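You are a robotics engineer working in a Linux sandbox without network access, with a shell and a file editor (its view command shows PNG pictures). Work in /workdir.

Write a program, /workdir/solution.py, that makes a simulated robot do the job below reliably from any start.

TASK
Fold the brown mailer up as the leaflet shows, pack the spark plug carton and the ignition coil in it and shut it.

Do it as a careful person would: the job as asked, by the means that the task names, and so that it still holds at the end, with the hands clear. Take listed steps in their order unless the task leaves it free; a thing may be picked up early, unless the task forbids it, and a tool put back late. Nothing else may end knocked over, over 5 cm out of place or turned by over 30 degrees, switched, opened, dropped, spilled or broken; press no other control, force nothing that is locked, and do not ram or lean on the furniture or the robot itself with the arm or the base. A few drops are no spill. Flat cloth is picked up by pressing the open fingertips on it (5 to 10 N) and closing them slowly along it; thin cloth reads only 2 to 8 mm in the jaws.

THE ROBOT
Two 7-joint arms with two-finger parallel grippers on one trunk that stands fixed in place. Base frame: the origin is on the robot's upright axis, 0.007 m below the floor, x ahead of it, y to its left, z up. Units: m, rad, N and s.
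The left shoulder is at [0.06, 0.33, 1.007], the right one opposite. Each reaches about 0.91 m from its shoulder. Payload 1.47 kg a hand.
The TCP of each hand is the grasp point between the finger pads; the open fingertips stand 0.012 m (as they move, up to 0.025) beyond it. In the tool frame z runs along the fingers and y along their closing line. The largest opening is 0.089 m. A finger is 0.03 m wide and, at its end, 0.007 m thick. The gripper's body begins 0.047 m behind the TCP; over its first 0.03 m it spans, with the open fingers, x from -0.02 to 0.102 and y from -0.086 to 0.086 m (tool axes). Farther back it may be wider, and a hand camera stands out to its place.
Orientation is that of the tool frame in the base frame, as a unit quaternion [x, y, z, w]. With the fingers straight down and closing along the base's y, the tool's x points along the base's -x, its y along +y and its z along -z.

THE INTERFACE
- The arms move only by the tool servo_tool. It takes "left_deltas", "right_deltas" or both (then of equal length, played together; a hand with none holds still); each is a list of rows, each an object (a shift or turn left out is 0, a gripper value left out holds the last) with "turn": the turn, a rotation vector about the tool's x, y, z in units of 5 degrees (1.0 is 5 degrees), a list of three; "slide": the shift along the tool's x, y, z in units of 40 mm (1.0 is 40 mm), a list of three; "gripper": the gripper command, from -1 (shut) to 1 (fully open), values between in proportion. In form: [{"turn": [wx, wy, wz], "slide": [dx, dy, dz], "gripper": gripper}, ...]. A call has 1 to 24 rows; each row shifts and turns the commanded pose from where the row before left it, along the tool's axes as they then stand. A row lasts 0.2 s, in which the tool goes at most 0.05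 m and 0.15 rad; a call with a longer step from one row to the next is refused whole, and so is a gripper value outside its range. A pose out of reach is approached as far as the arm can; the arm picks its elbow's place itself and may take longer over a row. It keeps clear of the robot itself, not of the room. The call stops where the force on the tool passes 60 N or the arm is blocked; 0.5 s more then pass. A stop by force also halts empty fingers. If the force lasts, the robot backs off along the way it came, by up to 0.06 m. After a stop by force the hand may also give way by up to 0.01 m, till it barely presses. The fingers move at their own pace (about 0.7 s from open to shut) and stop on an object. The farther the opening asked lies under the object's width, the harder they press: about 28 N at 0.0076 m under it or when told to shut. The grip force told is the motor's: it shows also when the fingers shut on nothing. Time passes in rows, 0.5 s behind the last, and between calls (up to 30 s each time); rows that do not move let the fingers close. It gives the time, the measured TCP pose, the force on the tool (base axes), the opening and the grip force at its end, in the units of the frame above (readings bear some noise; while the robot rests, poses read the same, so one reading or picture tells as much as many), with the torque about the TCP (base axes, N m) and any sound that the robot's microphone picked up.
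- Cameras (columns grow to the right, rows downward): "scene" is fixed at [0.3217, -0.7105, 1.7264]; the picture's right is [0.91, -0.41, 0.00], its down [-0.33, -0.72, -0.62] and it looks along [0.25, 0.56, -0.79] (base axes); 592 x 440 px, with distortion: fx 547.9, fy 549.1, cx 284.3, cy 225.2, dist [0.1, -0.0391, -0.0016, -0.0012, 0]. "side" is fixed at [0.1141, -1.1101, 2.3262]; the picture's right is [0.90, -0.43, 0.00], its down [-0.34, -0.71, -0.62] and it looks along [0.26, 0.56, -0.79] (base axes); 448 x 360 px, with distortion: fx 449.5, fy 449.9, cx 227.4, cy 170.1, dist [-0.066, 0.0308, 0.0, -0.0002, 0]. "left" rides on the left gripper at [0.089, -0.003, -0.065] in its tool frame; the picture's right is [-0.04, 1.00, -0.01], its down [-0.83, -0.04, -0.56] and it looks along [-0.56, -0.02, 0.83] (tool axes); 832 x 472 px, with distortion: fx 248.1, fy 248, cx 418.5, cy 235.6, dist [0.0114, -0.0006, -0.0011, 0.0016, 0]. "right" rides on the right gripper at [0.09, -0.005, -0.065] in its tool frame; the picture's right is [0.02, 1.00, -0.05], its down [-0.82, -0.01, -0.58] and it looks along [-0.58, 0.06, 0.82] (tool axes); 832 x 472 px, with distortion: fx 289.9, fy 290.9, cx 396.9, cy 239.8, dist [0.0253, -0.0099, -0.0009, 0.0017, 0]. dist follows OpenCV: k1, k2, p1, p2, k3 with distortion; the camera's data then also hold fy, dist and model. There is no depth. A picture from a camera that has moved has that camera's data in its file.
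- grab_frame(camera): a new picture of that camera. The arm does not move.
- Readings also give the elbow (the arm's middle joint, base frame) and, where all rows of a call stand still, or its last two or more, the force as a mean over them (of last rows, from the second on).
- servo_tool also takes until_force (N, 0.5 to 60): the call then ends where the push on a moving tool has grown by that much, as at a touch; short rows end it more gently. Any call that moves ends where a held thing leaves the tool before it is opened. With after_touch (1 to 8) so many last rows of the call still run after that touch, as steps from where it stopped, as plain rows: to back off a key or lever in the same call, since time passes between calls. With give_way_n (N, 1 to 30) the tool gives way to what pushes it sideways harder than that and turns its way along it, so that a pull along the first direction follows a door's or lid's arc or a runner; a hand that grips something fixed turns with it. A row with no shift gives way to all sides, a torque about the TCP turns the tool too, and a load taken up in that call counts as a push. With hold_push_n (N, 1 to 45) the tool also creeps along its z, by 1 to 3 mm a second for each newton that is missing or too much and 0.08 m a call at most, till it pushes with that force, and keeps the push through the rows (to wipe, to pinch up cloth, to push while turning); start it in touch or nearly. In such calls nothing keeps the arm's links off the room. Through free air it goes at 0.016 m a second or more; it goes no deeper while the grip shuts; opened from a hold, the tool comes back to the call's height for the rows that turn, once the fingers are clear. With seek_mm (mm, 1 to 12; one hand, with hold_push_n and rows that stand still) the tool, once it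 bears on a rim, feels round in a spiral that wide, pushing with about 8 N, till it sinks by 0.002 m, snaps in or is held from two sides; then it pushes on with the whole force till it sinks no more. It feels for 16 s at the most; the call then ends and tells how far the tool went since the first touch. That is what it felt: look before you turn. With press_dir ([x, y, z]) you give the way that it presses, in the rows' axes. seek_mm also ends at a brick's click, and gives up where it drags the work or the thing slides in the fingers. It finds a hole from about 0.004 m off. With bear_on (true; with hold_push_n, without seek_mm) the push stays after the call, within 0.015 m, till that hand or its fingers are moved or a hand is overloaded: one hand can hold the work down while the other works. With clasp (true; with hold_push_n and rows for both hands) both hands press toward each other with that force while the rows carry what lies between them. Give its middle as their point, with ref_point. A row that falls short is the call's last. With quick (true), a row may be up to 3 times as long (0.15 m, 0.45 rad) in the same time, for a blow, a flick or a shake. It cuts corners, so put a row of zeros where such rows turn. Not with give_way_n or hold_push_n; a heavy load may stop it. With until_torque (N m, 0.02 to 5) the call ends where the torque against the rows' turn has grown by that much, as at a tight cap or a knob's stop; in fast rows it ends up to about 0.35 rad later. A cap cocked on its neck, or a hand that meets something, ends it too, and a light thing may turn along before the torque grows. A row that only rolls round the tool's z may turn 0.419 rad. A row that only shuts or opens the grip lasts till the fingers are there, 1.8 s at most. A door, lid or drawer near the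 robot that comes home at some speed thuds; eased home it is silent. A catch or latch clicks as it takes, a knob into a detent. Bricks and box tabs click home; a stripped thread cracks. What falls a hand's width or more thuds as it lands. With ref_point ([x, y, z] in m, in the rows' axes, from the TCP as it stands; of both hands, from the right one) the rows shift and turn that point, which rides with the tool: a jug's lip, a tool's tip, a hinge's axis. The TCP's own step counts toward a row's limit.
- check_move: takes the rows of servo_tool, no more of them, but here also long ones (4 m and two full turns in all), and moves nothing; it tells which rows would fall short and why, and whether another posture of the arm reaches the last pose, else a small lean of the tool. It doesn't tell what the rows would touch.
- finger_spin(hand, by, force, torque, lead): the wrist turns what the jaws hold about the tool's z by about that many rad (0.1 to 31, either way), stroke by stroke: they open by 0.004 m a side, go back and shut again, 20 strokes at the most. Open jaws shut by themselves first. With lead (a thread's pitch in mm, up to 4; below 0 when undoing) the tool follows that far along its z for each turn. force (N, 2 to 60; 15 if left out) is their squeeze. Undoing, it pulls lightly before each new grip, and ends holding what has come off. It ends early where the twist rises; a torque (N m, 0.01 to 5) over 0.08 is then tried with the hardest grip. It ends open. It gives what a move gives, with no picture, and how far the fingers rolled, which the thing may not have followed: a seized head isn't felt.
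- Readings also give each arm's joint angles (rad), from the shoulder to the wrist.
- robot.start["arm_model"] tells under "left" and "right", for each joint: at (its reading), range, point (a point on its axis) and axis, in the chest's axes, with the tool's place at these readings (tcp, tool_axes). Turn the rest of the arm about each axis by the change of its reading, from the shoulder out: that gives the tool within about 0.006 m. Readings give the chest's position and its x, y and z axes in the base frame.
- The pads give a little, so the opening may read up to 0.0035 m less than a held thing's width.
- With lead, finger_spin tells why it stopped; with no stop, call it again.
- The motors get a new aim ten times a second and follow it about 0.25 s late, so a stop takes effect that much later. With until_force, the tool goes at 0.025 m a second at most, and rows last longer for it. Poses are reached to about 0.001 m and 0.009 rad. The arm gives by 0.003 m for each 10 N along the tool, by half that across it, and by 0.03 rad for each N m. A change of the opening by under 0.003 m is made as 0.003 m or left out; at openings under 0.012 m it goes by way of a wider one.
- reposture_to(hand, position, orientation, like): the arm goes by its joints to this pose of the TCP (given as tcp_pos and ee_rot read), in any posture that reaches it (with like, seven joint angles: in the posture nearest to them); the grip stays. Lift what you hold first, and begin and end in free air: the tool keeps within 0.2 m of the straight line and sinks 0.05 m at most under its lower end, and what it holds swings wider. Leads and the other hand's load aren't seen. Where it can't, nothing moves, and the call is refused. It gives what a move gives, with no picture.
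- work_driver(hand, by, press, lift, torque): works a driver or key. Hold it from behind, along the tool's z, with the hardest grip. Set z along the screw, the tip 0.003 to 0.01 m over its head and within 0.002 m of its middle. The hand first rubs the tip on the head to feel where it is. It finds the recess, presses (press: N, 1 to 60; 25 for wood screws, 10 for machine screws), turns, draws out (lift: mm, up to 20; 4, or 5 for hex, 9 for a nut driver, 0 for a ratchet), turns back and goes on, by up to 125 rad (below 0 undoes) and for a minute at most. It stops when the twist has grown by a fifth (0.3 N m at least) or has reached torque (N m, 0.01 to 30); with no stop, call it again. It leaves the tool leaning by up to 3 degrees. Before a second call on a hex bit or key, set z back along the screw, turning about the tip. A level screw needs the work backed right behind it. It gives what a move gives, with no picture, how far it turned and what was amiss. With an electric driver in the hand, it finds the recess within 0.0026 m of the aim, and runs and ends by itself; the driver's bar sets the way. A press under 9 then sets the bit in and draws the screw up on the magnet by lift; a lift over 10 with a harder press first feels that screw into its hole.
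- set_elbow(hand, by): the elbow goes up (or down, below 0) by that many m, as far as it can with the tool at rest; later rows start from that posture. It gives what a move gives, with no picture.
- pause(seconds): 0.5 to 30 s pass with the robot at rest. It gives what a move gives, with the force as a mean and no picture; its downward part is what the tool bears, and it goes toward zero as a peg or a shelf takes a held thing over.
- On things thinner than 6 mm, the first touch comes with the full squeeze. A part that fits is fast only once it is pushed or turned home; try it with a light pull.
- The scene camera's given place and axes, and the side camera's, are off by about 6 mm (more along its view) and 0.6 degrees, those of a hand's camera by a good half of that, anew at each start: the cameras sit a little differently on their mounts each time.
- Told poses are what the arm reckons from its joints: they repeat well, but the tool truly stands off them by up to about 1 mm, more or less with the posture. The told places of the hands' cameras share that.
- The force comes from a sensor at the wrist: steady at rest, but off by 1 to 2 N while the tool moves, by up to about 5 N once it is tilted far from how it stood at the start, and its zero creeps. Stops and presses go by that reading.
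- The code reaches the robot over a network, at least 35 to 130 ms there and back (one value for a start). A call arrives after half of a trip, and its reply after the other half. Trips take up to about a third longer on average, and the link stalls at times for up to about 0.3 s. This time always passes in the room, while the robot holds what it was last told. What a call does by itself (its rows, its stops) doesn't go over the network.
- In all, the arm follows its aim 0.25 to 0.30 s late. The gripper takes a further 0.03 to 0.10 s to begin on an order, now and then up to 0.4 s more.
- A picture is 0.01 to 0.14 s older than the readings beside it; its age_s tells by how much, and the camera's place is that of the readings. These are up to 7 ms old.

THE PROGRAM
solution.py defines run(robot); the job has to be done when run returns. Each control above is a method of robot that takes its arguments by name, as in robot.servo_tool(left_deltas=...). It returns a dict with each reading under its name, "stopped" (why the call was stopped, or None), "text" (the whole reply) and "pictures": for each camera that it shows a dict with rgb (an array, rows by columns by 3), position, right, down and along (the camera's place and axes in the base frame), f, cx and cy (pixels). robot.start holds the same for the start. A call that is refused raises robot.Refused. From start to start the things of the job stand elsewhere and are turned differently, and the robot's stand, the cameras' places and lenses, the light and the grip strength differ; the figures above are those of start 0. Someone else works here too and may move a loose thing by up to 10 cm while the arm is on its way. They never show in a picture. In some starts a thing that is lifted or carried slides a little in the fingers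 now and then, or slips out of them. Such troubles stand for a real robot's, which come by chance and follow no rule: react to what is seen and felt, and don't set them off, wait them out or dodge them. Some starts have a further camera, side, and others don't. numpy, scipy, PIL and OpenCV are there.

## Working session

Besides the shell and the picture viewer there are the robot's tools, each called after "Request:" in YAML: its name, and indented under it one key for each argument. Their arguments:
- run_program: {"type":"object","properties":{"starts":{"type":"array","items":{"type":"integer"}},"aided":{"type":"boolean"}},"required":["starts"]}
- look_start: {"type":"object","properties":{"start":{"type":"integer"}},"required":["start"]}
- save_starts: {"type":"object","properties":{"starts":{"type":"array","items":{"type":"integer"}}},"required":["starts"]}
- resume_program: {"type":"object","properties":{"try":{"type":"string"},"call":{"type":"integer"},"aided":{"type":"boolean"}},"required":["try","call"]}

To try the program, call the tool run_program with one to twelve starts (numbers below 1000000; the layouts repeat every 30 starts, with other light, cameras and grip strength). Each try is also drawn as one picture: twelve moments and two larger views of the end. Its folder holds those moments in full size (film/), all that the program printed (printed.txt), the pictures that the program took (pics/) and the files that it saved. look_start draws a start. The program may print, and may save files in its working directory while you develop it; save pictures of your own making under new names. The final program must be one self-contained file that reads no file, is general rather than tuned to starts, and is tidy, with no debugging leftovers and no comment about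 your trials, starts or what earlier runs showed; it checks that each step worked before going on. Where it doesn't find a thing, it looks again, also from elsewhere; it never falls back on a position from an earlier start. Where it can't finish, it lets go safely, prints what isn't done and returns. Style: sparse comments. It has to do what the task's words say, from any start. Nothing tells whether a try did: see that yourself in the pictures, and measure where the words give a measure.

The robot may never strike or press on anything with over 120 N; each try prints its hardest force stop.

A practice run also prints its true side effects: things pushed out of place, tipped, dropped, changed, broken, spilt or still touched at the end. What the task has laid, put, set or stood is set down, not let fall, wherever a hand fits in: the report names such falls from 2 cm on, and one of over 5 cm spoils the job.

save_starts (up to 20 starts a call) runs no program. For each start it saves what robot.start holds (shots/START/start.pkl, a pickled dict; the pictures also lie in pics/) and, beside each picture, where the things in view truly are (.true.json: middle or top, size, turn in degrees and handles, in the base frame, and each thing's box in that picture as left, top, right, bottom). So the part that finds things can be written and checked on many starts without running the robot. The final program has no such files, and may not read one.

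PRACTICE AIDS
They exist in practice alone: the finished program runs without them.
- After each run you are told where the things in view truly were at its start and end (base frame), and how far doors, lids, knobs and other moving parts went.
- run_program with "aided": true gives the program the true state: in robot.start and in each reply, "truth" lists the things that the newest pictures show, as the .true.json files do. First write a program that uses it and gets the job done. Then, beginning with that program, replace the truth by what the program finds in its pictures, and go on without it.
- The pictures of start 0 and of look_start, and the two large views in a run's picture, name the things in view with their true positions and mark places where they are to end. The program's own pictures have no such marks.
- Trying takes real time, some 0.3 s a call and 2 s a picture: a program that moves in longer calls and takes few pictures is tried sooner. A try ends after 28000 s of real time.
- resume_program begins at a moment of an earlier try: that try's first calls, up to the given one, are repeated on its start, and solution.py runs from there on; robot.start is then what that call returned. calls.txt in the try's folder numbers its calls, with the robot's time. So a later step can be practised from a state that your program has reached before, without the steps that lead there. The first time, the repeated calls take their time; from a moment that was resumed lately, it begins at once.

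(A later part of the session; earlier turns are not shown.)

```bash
            new = {t['name'].replace('brown mailer ', ''): t for t in r['truth']}
            self.T.update(new); self.fresh.update(new)
    def __getattr__(self, k):
        def f(**a):
            self.n += 1; self.pics += k == 'grab_frame'
            r = getattr(self.r, k)(**a)
            if k == 'grab_frame': self.note(r)
            else: self.fresh = {}
            return r
        return f
SAID = {}
def truth(job, tag='', cams=('scene',)):
    r = job.hands.robot
    if not r.T: return
    for c in cams: r.grab_frame(camera=c)
    A = {short(n): t['now'] for n, t in r.fresh.items() if t.get('now') is not None and abs(t['now'] - SAID.get(short(n), 0)) > 2}
    SAID.update(A); m = r.T['brown mailer']
    log('  ', tag, r.n, 'off', job.box.local(np.array(m['centre']) * 1000) - [0, 0, 1.2], wrap(m['yaw'] - job.box.yaw), m.get('tilt') or '', ' '.join('%s=%.0f' % kv for kv in sorted(A.items())))
def state(job):
    return dict(mailer=dict(job.mailer), loose=set(job.loose), mounts={s: m.tolist() for s, m in job.mounts.items()}, items={n: dict(i) for n, i in job.items.items()}, packed=dict(job.packed),
                table=(job.table.frame.origin.tolist(), job.table.frame.yaw, job.table.length, job.table.depth) if hasattr(job, 'table') else None)
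def record(job, kind, before, **more):
    r = job.hands.robot
    pickle.dump(dict(kind=kind, call=r.n, pics=r.pics, before=before, after=state(job), truth=dict(r.T), fresh=list(r.fresh), **more), REC); REC.flush()
_look = Bench.look
def look(self):
    before = state(self)
    try:
        moved = _look(self)
    finally:
        record(self, 'look', before, by=traceback.extract_stack()[-2].name)
    truth(self, 'look %.0f %d/%d' % (moved, *self.mailer.agreement(self.seen)), ())
    return moved
Bench.look = look
def restore(job, st):
    job.mailer.update(st['mailer']); job.loose = st['loose']; job.packed = st['packed']; job.box = job.mailer.frame()
    for s in NAME: job.mounts[s][:] = st['mounts'][s]; job.hands.pose[s][6] *= job.hands.pose[s][6] > 3
    job.items = {n: Item(**v) for n, v in st['items'].items()}
    t = job.table = Table.__new__(Table); t.frame = Frame(*st['table'][:2]); t.length, t.depth = st['table'][2:]
    t.room = np.float32(np.maximum(450 - t.inside(t.GRID)[1], 0))
E
cat > dev/x_all.py <<'E'
def measure(self, panel):
    before = state(self)
    r = self.hands.robot
    r.grab_frame(camera='scene')
    self.look()
    record(self, 'measure', before, panel=panel)
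    log('   measure', panel, 'fit', self.mailer[panel], 'true', r.T[TRUE[panel]]['now'], '' if TRUE[panel] in r.fresh else 'STALE')
    if TRUE[panel] in r.fresh: self.mailer[panel] = r.T[TRUE[panel]]['now']
Job.measure = measure
def run(robot):
    job = Job(Counter(robot, RESUME['call'] if RESUME else 0)); JOB.append(job)
    if RESUME: restore(job, RESUME['after'])
    for k, (name, stage) in enumerate(job.stages()):
        if RESUME and k < RESUME['k']: continue
        if k >= UNTIL: break
        log('STAGE', k, name, 'call', job.hands.robot.n, 't', job.hands.reply['clock']); record(job, 'stage', None, k=k)
        try: stage(0)
        except Exception as e:
            log('FAILED', traceback.format_exc()[-600:] if not isinstance(e, Trouble) else e); truth(job, 'failed', ('scene', 'left', 'right')); return
    log('DONE', job.hands.reply['clock'])
E
cat > mk.py <<'E'
"""mk.py main [until] [run stage]: builds a development solution.py"""
import sys,pickle,py_compile,glob
main=sys.argv[1]; until=int(sys.argv[2]) if len(sys.argv)>2 else 99; res=None
def records(d):
    f=open(d+'/looks.pkl','rb')
    while True:
        try: yield pickle.load(f)
        except EOFError: return
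if len(sys.argv)>3:
    r=[r for r in records('runs/'+sys.argv[3]) if r['kind']=='stage' and r['k']==int(sys.argv[4])][0]
    res={k:r[k] for k in ('call','k','after')}; print('resume',sys.argv[3],'call',r['call'])
s=''.join(open(f'dev/{f}.py').read() for f in ('m0_motion','m1_sight','m1b_push','m2_bench','m3_fold','dbg'))
open('solution.py','w').write(s+f'RESUME = {res!r}\nUNTIL = {until}\n'+open(f'dev/{main}.py').read()); py_compile.compile('solution.py',doraise=True)
E
mv dev/m2_fold.py dev/old_m2_fold.py; rm mk.sh; python3 mk.py x_all
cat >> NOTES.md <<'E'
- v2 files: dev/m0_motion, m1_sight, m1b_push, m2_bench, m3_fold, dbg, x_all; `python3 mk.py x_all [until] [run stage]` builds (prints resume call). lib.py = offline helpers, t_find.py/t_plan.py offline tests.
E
```

```text
(no output)
```

```bash
cd /workdir && wc -l dev/*.py solution.py && cat mk.py
```

```text
     7 dev/aid.py
   122 dev/base.py
    68 dev/dbg.py
    18 dev/e1.py
    36 dev/e2.py
    20 dev/e3.py
   221 dev/m0_motion.py
   272 dev/m1_sight.py
    75 dev/m1b_push.py
   257 dev/m2_bench.py
   374 dev/m3_fold.py
   294 dev/old_m2_fold.py
   164 dev/old_m2_onehand.py
   294 dev/old_m2_v039.py
    20 dev/x_all.py
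     5 dev/x_back.py
    11 dev/x_click.py
    10 dev/x_ears.py
     4 dev/x_lid.py
    14 dev/x_side.py
    22 dev/x_walls.py
  1289 solution.py
  3597 total
"""mk.py main [until] [run stage]: builds a development solution.py"""
import sys,pickle,py_compile,glob
main=sys.argv[1]; until=int(sys.argv[2]) if len(sys.argv)>2 else 99; res=None
def records(d):
    f=open(d+'/looks.pkl','rb')
    while True:
        try: yield pickle.load(f)
        except EOFError: return
if len(sys.argv)>3:
    r=[r for r in records('runs/'+sys.argv[3]) if r['kind']=='stage' and r['k']==int(sys.argv[4])][0]
    res={k:r[k] for k in ('call','k','after')}; print('resume',sys.argv[3],'call',r['call'])
s=''.join(open(f'dev/{f}.py').read() for f in ('m0_motion','m1_sight','m1b_push','m2_bench','m3_fold','dbg'))
open('solution.py','w').write(s+f'RESUME = {res!r}\nUNTIL = {until}\n'+open(f'dev/{main}.py').read()); py_compile.compile('solution.py',doraise=True)
```

```bash
cd /workdir && cat dev/m0_motion.py dev/m1_sight.py
```

```text
import re
from functools import partial

import cv2
import numpy as np
from scipy import ndimage
from scipy.spatial.transform import Rotation

RIGHT, LEFT = 1, -1
NAME = {RIGHT: 'right', LEFT: 'left'}
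SHOULDER = {RIGHT: np.array([60., -330.]), LEFT: np.array([60., 330.])}
OPEN = 88.8


class Trouble(Exception):
    """A step did not work."""


def unit(v):
    v = np.asarray(v, float)
    return v / np.linalg.norm(v)


def sin(deg):
    return np.sin(np.radians(deg))


def cos(deg):
    return np.cos(np.radians(deg))


def bearing(v):
    return np.degrees(np.arctan2(v[1], v[0]))


def wrap(deg):
    return (deg + 180) % 360 - 180


def turn(rotvec):
    return cv2.Rodrigues(np.radians(np.asarray(rotvec, float)))[0]


def spin(deg):
    return np.array([[cos(deg), -sin(deg)], [sin(deg), cos(deg)]])


def steps(a, b, size):
    return np.linspace(a, b, int(abs(b - a) / size) + 2)[1:]


def axes(pose):
    return turn([-pose[5], pose[4], 0]) @ turn([0, 0, pose[3]]) @ np.diag([1., -1., -1.])


def tip_length(gap):
    return np.sqrt(55 ** 2 - (gap / 2 - 9) ** 2) - 29.9


def tcp(pose):
    return pose[:3] - axes(pose)[:, 2] * tip_length(pose[6])


class Arm:
    def __init__(self, model, chest):
        self.at, self.range = np.array(model['at']), np.array(model['range'])
        self.points = np.array(model['point']) + chest
        self.axis = np.array([unit(a) for a in model['axis']])
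        self.tcp = np.array(model['tcp']) + chest
        self.tool = Rotation.from_matrix(np.array(model['tool_axes']).T).as_matrix()

    def forward(self, q):
        turns = Rotation.from_rotvec(self.axis * (q - self.at)[:, None]).as_matrix()
        R, shift, points, axis = np.eye(3), np.zeros(3), np.zeros((7, 3)), np.zeros((7, 3))
        for i in range(7):
            points[i], axis[i] = R @ self.points[i] + shift, R @ self.axis[i]
            R = R @ turns[i]
            shift = points[i] - R @ self.points[i]
        return R @ self.tcp + shift, R @ self.tool, points, axis

    def joints(self, pose):
        """Joint angles for a pose, with the elbow straight up."""
        goal, R = tcp(pose) / 1000, axes(pose)
        q = np.array([np.radians(bearing(goal - self.points[0])), 0, 0, 2, 0, 1.1, 0])
        for _ in range(40):
            p, tool, points, axis = self.forward(q)
            error = np.r_[goal - p, .3 * Rotation.from_matrix(R @ tool.T).as_rotvec()]
            J = np.vstack([np.cross(axis, p - points).T, .3 * axis.T]) * [1, 1, 0, 1, 1, 1, 1]
            step = J.T @ np.linalg.solve(J @ J.T + 1e-5 * np.eye(6), error)
            q += step * min(1, .4 / (abs(step).max() + 1e-9))
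        q[6] = np.radians(wrap(np.degrees(q[6])))
        return np.clip(q, *self.range.T)


class Hands:
    def __init__(self, robot):
        self.robot, self.reply, self.clicks, self.carrying, self.pose = robot, robot.start, 0, False, {}
        self.arm = {s: Arm(self.reply['arm_model'][NAME[s]], self.reply['chest position']) for s in NAME}
        self.pose = {s: self.measured(s) for s in NAME}

    def read(self, s, what):
        return np.array(self.reply[f'{NAME[s]}_{what}'], float)

    def measured(self, s):
        R = Rotation.from_quat(self.read(s, 'ee_rot')).as_matrix()
        gap = float(np.clip(self.read(s, 'width') * 1000, 0, OPEN))
        flat = np.hypot(R[0, 2], R[1, 2]) + 1e-12
        lean = -R[:2, 2] / flat * bearing([-R[2, 2], flat])
        az = bearing(turn([lean[1], -lean[0], 0]) @ R[:, 0])
        tip = self.read(s, 'tcp_pos') * 1000 + R[:, 2] * tip_length(gap)
        near = self.pose[s][3] if self.pose else bearing(tip[:2] - SHOULDER[s]) - s * np.degrees(self.read(s, 'joint angles')[6])
        return np.r_[tip, near + wrap(az - near), lean, gap]

    def rows(self, ways, speed):
        count = max(map(len, ways.values()))
        at, out = {s: self.pose[s] for s in ways}, []
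        for k in range(count):
            to = {s: way[min(k, len(way) - 1)] for s, way in ways.items()}
            need = 0
            for s in ways:
                d = to[s] - at[s]
                far = max(np.linalg.norm(d[:3]), np.linalg.norm(tcp(to[s]) - tcp(at[s])))
                need = max(need, far / (.2 * speed), np.linalg.norm(d[3:6]) / 7.5, abs(d[6]) / 20)
            n = int(need) + 1
            out += [{s: at[s] + (to[s] - at[s]) * i / n for s in ways} for i in range(1, n + 1)]
            at = to
        return out

    def move(self, ways, speed=200, settle=0, **options):
        rows = self.rows(ways, speed)
        rows += rows[-1:] * settle
        while rows:
            deltas = {s: [] for s in ways}
            for row in rows[:24]:
                for s, to in row.items():
                    R = axes(self.pose[s])
                    delta = {'slide': (R.T @ (tcp(to) - tcp(self.pose[s])) / 40).tolist(),
                             'turn': (Rotation.from_matrix(R.T @ axes(to)).as_rotvec(degrees=True) / 5).tolist()}
                    if abs(to[6] - self.pose[s][6]) > 1e-6:
                        delta['gripper'] = float(np.clip(2 * to[6] / OPEN - 1, -1, 1))
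                    deltas[s].append(delta)
                    self.pose[s] = to
            self.reply = self.robot.servo_tool(**{NAME[s] + '_deltas': d for s, d in deltas.items()}, **options)
            trace(self, ways, options)  #DBG
            stopped = self.reply['stopped']
            self.clicks += sum(line.count('click') for line in self.reply['text'].split('\n') if line.startswith('heard'))
            for s in ways:
                self.track(s, stopped, options)
            if not stopped:
                rows = rows[24:]
            elif 'left the tool' in stopped and not self.carrying:
                row = re.search(r'row (\d+)', stopped)
                rows = rows[int(row[1]) - 1 if row else min(len(rows), 24) - 1:]
            elif 'until_force' in options and 'left the tool' not in stopped:
                return False
            else:
                raise Trouble(f'a move was stopped: {stopped}')
        return True

    def track(self, s, stopped, options):
        """Rows are relative, so the pose last commanded has to be kept known."""
        error = np.r_[(self.measured(s) - self.pose[s])[:6], 0]
        free = np.linalg.norm(self.read(s, 'wrist_force')) < 3.5
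        if stopped or free and np.linalg.norm(error) > 2.5:
            self.pose[s] = self.pose[s] + error
        elif 'hold_push_n' in options:
            self.pose[s] = self.pose[s] + error - np.r_[self.read(s, 'wrist_force') * [.15, .15, .3], 0, 0, 0, 0]

    def elbow_up(self, s):
        pose = self.pose[s]
        like = self.arm[s].joints(pose)
        if abs(self.read(s, 'joint angles') - like).max() > .15:
            try:
                self.reply = self.robot.reposture_to(hand=NAME[s], position=(tcp(pose) / 1000).tolist(), like=like.tolist(),
                                                     orientation=Rotation.from_matrix(axes(pose)).as_quat().tolist())
            except self.robot.Refused:
                self.reply = self.robot.set_elbow(hand=NAME[s], by=.3)
            trace(self, [s], {})  #DBG
            self.track(s, None, {})

    def go(self, s, *poses, **options):
        return self.move({s: poses}, **options)

    def raised(self, s, by):
        return self.pose[s] + [0, 0, by, 0, 0, 0, 0]

    def bear(self, s, force):
        down = unit(np.r_[.3 * unit(SHOULDER[s] - self.pose[s][:2]), -1])
        self.go(s, self.pose[s], settle=4, hold_push_n=force, bear_on=True,
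                press_dir=(axes(self.pose[s]).T @ down).tolist())

    def wait(self, seconds):
        self.reply = self.robot.pause(seconds=seconds)


class Frame:
    """The mailer's axes: x to its right, y toward its lid, z up from the table."""

    def __init__(self, origin, yaw):
        self.origin, self.yaw = np.array(origin, float), yaw

    def point(self, p):
        return self.origin + np.asarray(p, float) @ turn([0, 0, self.yaw]).T

    def local(self, p):
        return (np.asarray(p, float) - self.origin) @ turn([0, 0, self.yaw])

    def pose(self, s, tip, az=0, lean=(0, 0), gap=0, corner=(0, 0)):
        """A pose given for the right hand; it is mirrored for the left one."""
        pose = np.r_[self.point([s * tip[0], tip[1], tip[2]]), self.yaw + 90 + s * (az - 90),
                     spin(self.yaw) @ [s * lean[0], lean[1]], gap]
        pose[:3] -= axes(pose) @ [corner[0], s * corner[1], 0]
        return pose

    def against(self, s, point, normal, az=0, lean=(0, 0)):
        """The pose in which the shut fingertips just touch a face."""
        pose = self.pose(s, point, az, lean)
        normal = turn([0, 0, self.yaw]) @ unit([s * normal[0], normal[1], normal[2]])
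        pose[:3] += normal * (abs(normal @ axes(pose)) @ [13.7, 4.2, -2.3] + 2.3)
        return pose



def mirrored(half):
    return half + [(-x, y) for x, y in half[::-1]]


def strip(x0, x1, y0, y1):
    return [(x0, -y0), (x1, -y1), (x1, y1), (x0, y0)]


def cut_pattern():
    """Each panel of the flat mailer: the panel it hangs on, its hinge's foot, and its outline."""
    panels = {'base': (None, None, strip(-89.5, 89.5, 56.2, 56.2)),
              'front': ('base', (0, -56.2), mirrored([(5, -101), (11, -110.6), (86.7, -110.6), (86.7, -56.2)])),
              'back': ('base', (0, 56.2), mirrored([(86.7, 56.2), (86.7, 110.6)])),
              'lid': ('back', (0, 110.6), mirrored([(80, 110.6), (80, 220.3)])),
              'tuck': ('lid', (0, 220.3), mirrored([(75, 220.3), (75, 250), (72, 259), (65, 266), (55, 270)]))}
    ear = np.array([(86.7, 58.7), (138, 60.2), (138, 92.5), (112.7, 107), (86.7, 108.5)])
    wing = [(80, 112), (93, 117), (107, 130), (119, 147), (125, 159), (125, 199), (80, 215.5)]
    for s in NAME:
        for name, parent, hinge, outline in (
                ('front ear', 'front', 86.7, ear[::-1] * (1, -1)), ('back ear', 'back', 86.7, ear),
                ('outer', 'base', 89.5, strip(89.5, 144, 56.2, 56.2)), ('top', ('outer', s), 144, strip(144, 150, 54, 54)),
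                ('inner', ('top', s), 150, strip(150, 202, 53.5, 51)), ('wing', 'lid', 80, wing)):
            panels[name, s] = parent, (s * hinge, 0), (np.array(outline) * (s, 1))[::s]
    return panels


def along_outline(outline, spacing):
    """Points on a counter-clockwise outline, with their outward normals."""
    outline = np.array(outline, float)
    points, normals = [], []
    for a, b in zip(outline, np.roll(outline, -1, 0)):
        count = round(np.linalg.norm(b - a) / spacing)
        points += [a + (b - a) * (i + .5) / count for i in range(count)]
        normals += [spin(-90) @ unit(b - a)] * count
    return np.reshape(points, (-1, 2)), np.reshape(normals, (-1, 2))


PANELS = cut_pattern()
SIZES = {'carton': dict(length=88., width=26., height=26.), 'coil': dict(length=62., width=40., height=17.)}


class View:
    """A picture. Its warmth is 0 on the table, about 1 on brown card and 2 on yellow."""

    def __init__(self, picture, mount):
        self.picture, self.mount = picture, mount
        light = np.log(cv2.GaussianBlur(np.float32(picture['rgb']), (0, 0), .8) + 6)
        warmth = light[..., 0] - light[..., 2]
        smooth = cv2.blur(warmth, (9, 9))
        table = smooth < np.percentile(smooth, 3) + .1
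        self.warmth = (warmth - np.median(smooth[table])) / .73
        self.dark = np.median(light[..., 2][table]) - light[..., 2]
        self.bare = np.float32((cv2.blur(self.warmth, (3, 3)) < .2) & (self.dark < .9))

    def camera(self):
        told = np.array([self.picture[k] for k in ('right', 'down', 'along')])
        return np.array(self.picture['position']) * 1000 + self.mount[:3] @ told, turn(self.mount[3:]) @ told

    def project(self, points):
        place, R = self.camera()
        x, y, z = np.moveaxis((points - place) @ R.T, -1, 0)
        z = np.where(z > .42 * np.hypot(x, y), z, np.nan)
        x, y = x / z, y / z
        c, r = self.picture, x * x + y * y
        k1, k2, p1, p2, k3 = c['dist']
        return np.stack([c['cx'] + c['f'] * (x * k + 2 * p1 * x * y + p2 * (r + 2 * x * x)),
                         c['cy'] + c['fy'] * (y * k + 2 * p2 * x * y + p1 * (r + 2 * y * y))], -1)


def sample(image, pixels, outside=np.nan):
    pixels = np.nan_to_num(pixels, nan=-9)
    return ndimage.map_coordinates(image, [pixels[..., 1], pixels[..., 0]], order=1, cval=outside)


class Shape(dict):
    """Flat slabs whose places follow from the named values; it is fitted by its outline against the table."""

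    def set_outlines(self, outlines, spacing):
        self.outlines = [np.array(o, float) for o in outlines]
        rims = [along_outline(o, spacing) for o in outlines]
        self.slab = np.concatenate([[i] * len(p) for i, (p, _) in enumerate(rims)]).astype(int)
        self.rim, self.outward = (np.pad(np.vstack(a), ((0, 0), (0, 1))) for a in zip(*rims))

    def place(self):
        return np.array([self['x'], self['y'], self['yaw']])

    def frame(self):
        return Frame([self['x'], self['y'], self['z']], self['yaw'])

    def placed(self, slab, points):
        A, shift = self.slabs()
        return np.einsum('nij,nj->ni', A[slab], points) + shift[slab]

    def covers(self, project, size):
        mask = np.zeros(size, np.uint8)
        for outline, A, shift in zip(self.outlines, *self.slabs()):
            pixels = project(np.vstack([outline @ A[:, :2].T + shift + z * A[:, 2] for z in (-.5, .5)]))
            pixels = pixels[np.isfinite(pixels[:, 0])]
            if len(pixels):
                cv2.fillConvexPoly(mask, cv2.convexHull(np.int32(pixels.round())), 1)
        return mask

    def silhouette(self, view):
        A = self.slabs()[0][self.slab]
        sight = view.camera()[0] - self.placed(self.slab, self.rim)
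        outward = np.einsum('nij,nj->ni', A, self.outward)
        face = -.5 * np.sign((sight * outward).sum(1) * (sight * A[:, :, 2]).sum(1))
        rim = self.rim + np.outer(face, [0, 0, 1])
        points = self.placed(self.slab, rim)
        pixels = view.project(points)
        normal = (view.project(points + 1e-4 * np.cross(outward, A[:, :, 2])) - pixels) @ spin(90)
        normal *= (np.sign((normal * (view.project(points + 1e-3 * outward) - pixels)).sum(1))
                   / np.linalg.norm(normal, axis=1))[:, None]
        keep = sample(np.float32(self.covers(view.project, view.bare.shape)), pixels + 5 * normal) < .1
        return self.slab[keep], rim[keep], pixels[keep], normal[keep]

    def edges(self, view, reach):
        slab, rim, pixels, normal = self.silhouette(view)
        image, way = self.shows(view), np.arange(-reach, reach + 1.)
        level = sample(image, pixels[:, None] + way[:, None] * normal[:, None]) - .5
        far = np.where((level[:, :-1] > 0) & (level[:, 1:] <= 0), abs(way[1:] - .5), np.inf)
        i, k = np.arange(len(far)), far.argmin(1)
        found = pixels + normal * (way[k] + level[i, k] / (level[i, k] - level[i, k + 1] + 1e-9))[:, None]
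        good = np.isfinite(far[i, k]) & (sample(image, found - 3 * normal) > .7) & (sample(view.bare, found + 4 * normal) > .5)
        wrong = ~good & (sample(view.bare, pixels - 3 * normal) > .5)
        return slab[good], rim[good], found[good], normal[good], wrong.sum()

    def agreement(self, views):
        """How many outline points the pictures confirm, and how many they contradict."""
        edges = [self.edges(view, 3) for view in views]
        return sum(len(e[0]) for e in edges), sum(e[4] for e in edges)

    def fit(self, views, spreads, mounts=(), reaches=(14, 8, 4, 3)):
        free = [(self, key, spread) for key, spread in spreads.items()]
        free += [(mount, i, 3 if i < 3 else .4) for mount in mounts for i in range(6)]
        gone = np.zeros(len(free))
        for reach in reaches:
            edges = [self.edges(view, reach) for view in views]

            def misses():
                return np.concatenate([((view.project(self.placed(*e[:2])) - e[2]) * e[3]).sum(1) for view, e in zip(views, edges)])

            miss, slopes, step = misses(), [], np.zeros(len(free))
            for owner, key, spread in free:
                owner[key] += 1e-3 * spread
                slopes.append(np.nan_to_num(misses() - miss) * 1e3)
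                owner[key] -= 1e-3 * spread
            slopes = np.array(slopes)
            for _ in range(5):
                weighted = slopes * .2 / (1 + ((miss + step @ slopes) * 3 / reach) ** 2)
                step = -np.linalg.solve(weighted @ slopes.T + np.eye(len(free)), weighted @ miss + gone)
            for (owner, key, spread), change in zip(free, step):
                owner[key] += change * spread
            gone += step

    def search(self, views, reach, turns, cell=4):
        """Tries every shift within reach at each of these turns, and takes the best."""
        n, start, best = int(reach / cell), dict(self), (-np.inf,)
        wide = n + 320 // cell
        grid = np.stack(np.meshgrid(*[np.arange(-wide, wide + 1) * cell] * 2, [0], indexing='ij'), -1)[:, :, 0]
        layers = {}
        for yaw in start['yaw'] + np.array(turns):
            self['yaw'], score = yaw, np.zeros((2 * n + 1,) * 2)
            for view in views:
                slab, rim, _, normal = self.silhouette(view)
                points = self.placed(slab, rim) - self.frame().origin
                for side in (-1, 1):
                    for x, y, z in np.int32(((points + side * 7 * normal @ view.camera()[1][:2]) / cell).round()):
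                        if (view, z) not in layers:
                            pixels = view.project(grid + self.frame().origin + [0, 0, z * cell])
                            layers[view, z] = sample((self.shows(view) > .7) - view.bare, pixels, 0)
                        score -= side * layers[view, z][wide + x - n:wide + x + n + 1, wide + y - n:wide + y + n + 1]
            best = max(best, (score.max(), yaw, *np.unravel_index(score.argmax(), score.shape)))
        self.update(yaw=best[1], x=start['x'] + (best[2] - n) * cell, y=start['y'] + (best[3] - n) * cell)


class Mailer(Shape):
    def __init__(self, **values):
        super().__init__(dict.fromkeys(PANELS, 0.), **values)
        self.set_outlines([outline for _, _, outline in PANELS.values()], 5)
        self.known = None

    def shows(self, view):
        return view.warmth

    def slabs(self):
        if self.known != self:
            places = {None: (turn([0, 0, self['yaw']]), self.frame().point([0, 0, 1.2]))}
            for name, (parent, hinge, _) in PANELS.items():
                R, shift = places[parent]
                if hinge:
                    foot = np.r_[hinge, 0]
                    fold = turn(self[name] * unit([foot[1], -foot[0], 0]))
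                    R, shift = R @ fold, shift + R @ (foot - fold @ foot)
                places[name] = R, shift
            self.known = dict(self)
            self.places = np.array([places[n][0] * [1, 1, 2.4] for n in PANELS]), np.array([places[n][1] for n in PANELS])
        return self.places


class Item(Shape):
    def __init__(self, **values):
        super().__init__(values)
        self.set_outlines([strip(-.5, .5, .5, .5)], 1 / 14)

    def shows(self, view):
        return 1.2 * view.warmth + .5 * np.clip(view.dark - .2, 0, 1)

    def slabs(self):
        size = [self['length'], self['width'], self['height']]
        return (turn([0, 0, self['yaw']]) * size)[None], self.frame().point([[0, 0, size[2] / 2]])


class Table:
    """A map of the table top. Its frame stands on the middle of the front edge, with y pointing inward."""
    CELL = 3
    GRID = np.stack(np.meshgrid(np.arange(0, 1400, CELL), np.arange(-1000, 1200, CELL)), -1)

    def __init__(self, views, mailer):
        bare = self.plans(views, mailer['z'], lambda view: view.bare)
        top = ndimage.binary_opening(np.nansum(bare, 0) > .5 * np.isfinite(bare).sum(0), iterations=4)
        parts, _ = ndimage.label(top | self.under(mailer, 15))
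        top &= parts == sample(parts, self.cells(mailer.frame().origin[None]))
        middle, size, yaw = cv2.minAreaRect(np.float32(self.GRID[top]))
        quarters = round((yaw + 90) / 90)
        self.length, self.depth = np.roll(size, quarters)
        self.frame = Frame([*middle, mailer['z']], yaw - 90 * quarters)
        self.frame.origin = self.frame.point([0, -self.depth / 2, 0])

    def cells(self, points):
        return (points[..., :2] - self.GRID[0, 0]) / self.CELL

    def plans(self, views, z, image):
        points = np.dstack([self.GRID, np.full(self.GRID.shape[:2], z)])
        return np.array([sample(image(view), view.project(points)) for view in views])

    def under(self, shape, margin):
        return self.distance_from(shape.covers(self.cells, self.GRID.shape[:2])) <= margin

    def distance_from(self, mask):
        return cv2.distanceTransform(np.uint8(mask == 0), cv2.DIST_L2, 5) * self.CELL

    def across(self, points, axis=0):
        return (points[..., :2] - self.frame.origin[:2]) @ spin(self.frame.yaw)[:, axis]

    def inside(self, points):
        """How far points lie from the table's nearer end, and behind its front edge."""
        return self.length / 2 - abs(self.across(points)), self.across(points, 1)

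    def find_items(self, views, mailer):
        bare = self.plans(views, mailer['z'] + 6, lambda view: view.bare * (view.dark < .75))
        yellow = np.nansum(self.plans(views, mailer['z'] + 12, lambda view: np.sign(view.warmth - 1.3)), 0) > 0
        ends, front = self.inside(self.GRID)
        taken = (np.nansum(bare, 0) < .5) & (ends > 0) & (front > 0) & (front < self.depth) & ~self.under(mailer, 4)
        parts, count = ndimage.label(ndimage.binary_opening(taken, iterations=2))
        items, fixed = {}, np.zeros_like(taken)
        for part in sorted((parts == i for i in range(1, count + 1)), key=np.sum):
            (x, y), size, yaw = cv2.minAreaRect(np.float32(self.GRID[part]))
            if max(size) > 135:
                fixed |= part & (ends > 60)
            elif max(size) > 35 and min(size) > 15 and min(self.inside(np.array([x, y]))) > 20:
                name = 'carton' if yellow[part].mean() > .3 else 'coil'
                item = Item(x=x, y=y, z=mailer['z'], yaw=yaw + 90 * (size[1] > size[0]), **SIZES[name])
                item.fit(views, dict(x=20, y=20, yaw=20, length=8, width=4, height=2), reaches=(8, 5, 3))
                item.score = np.dot(item.agreement(views), (1, -2))
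                if item.score > (items[name].score if name in items else 25):
                    items[name] = item
        self.room = self.distance_from(fixed)
        return items
```

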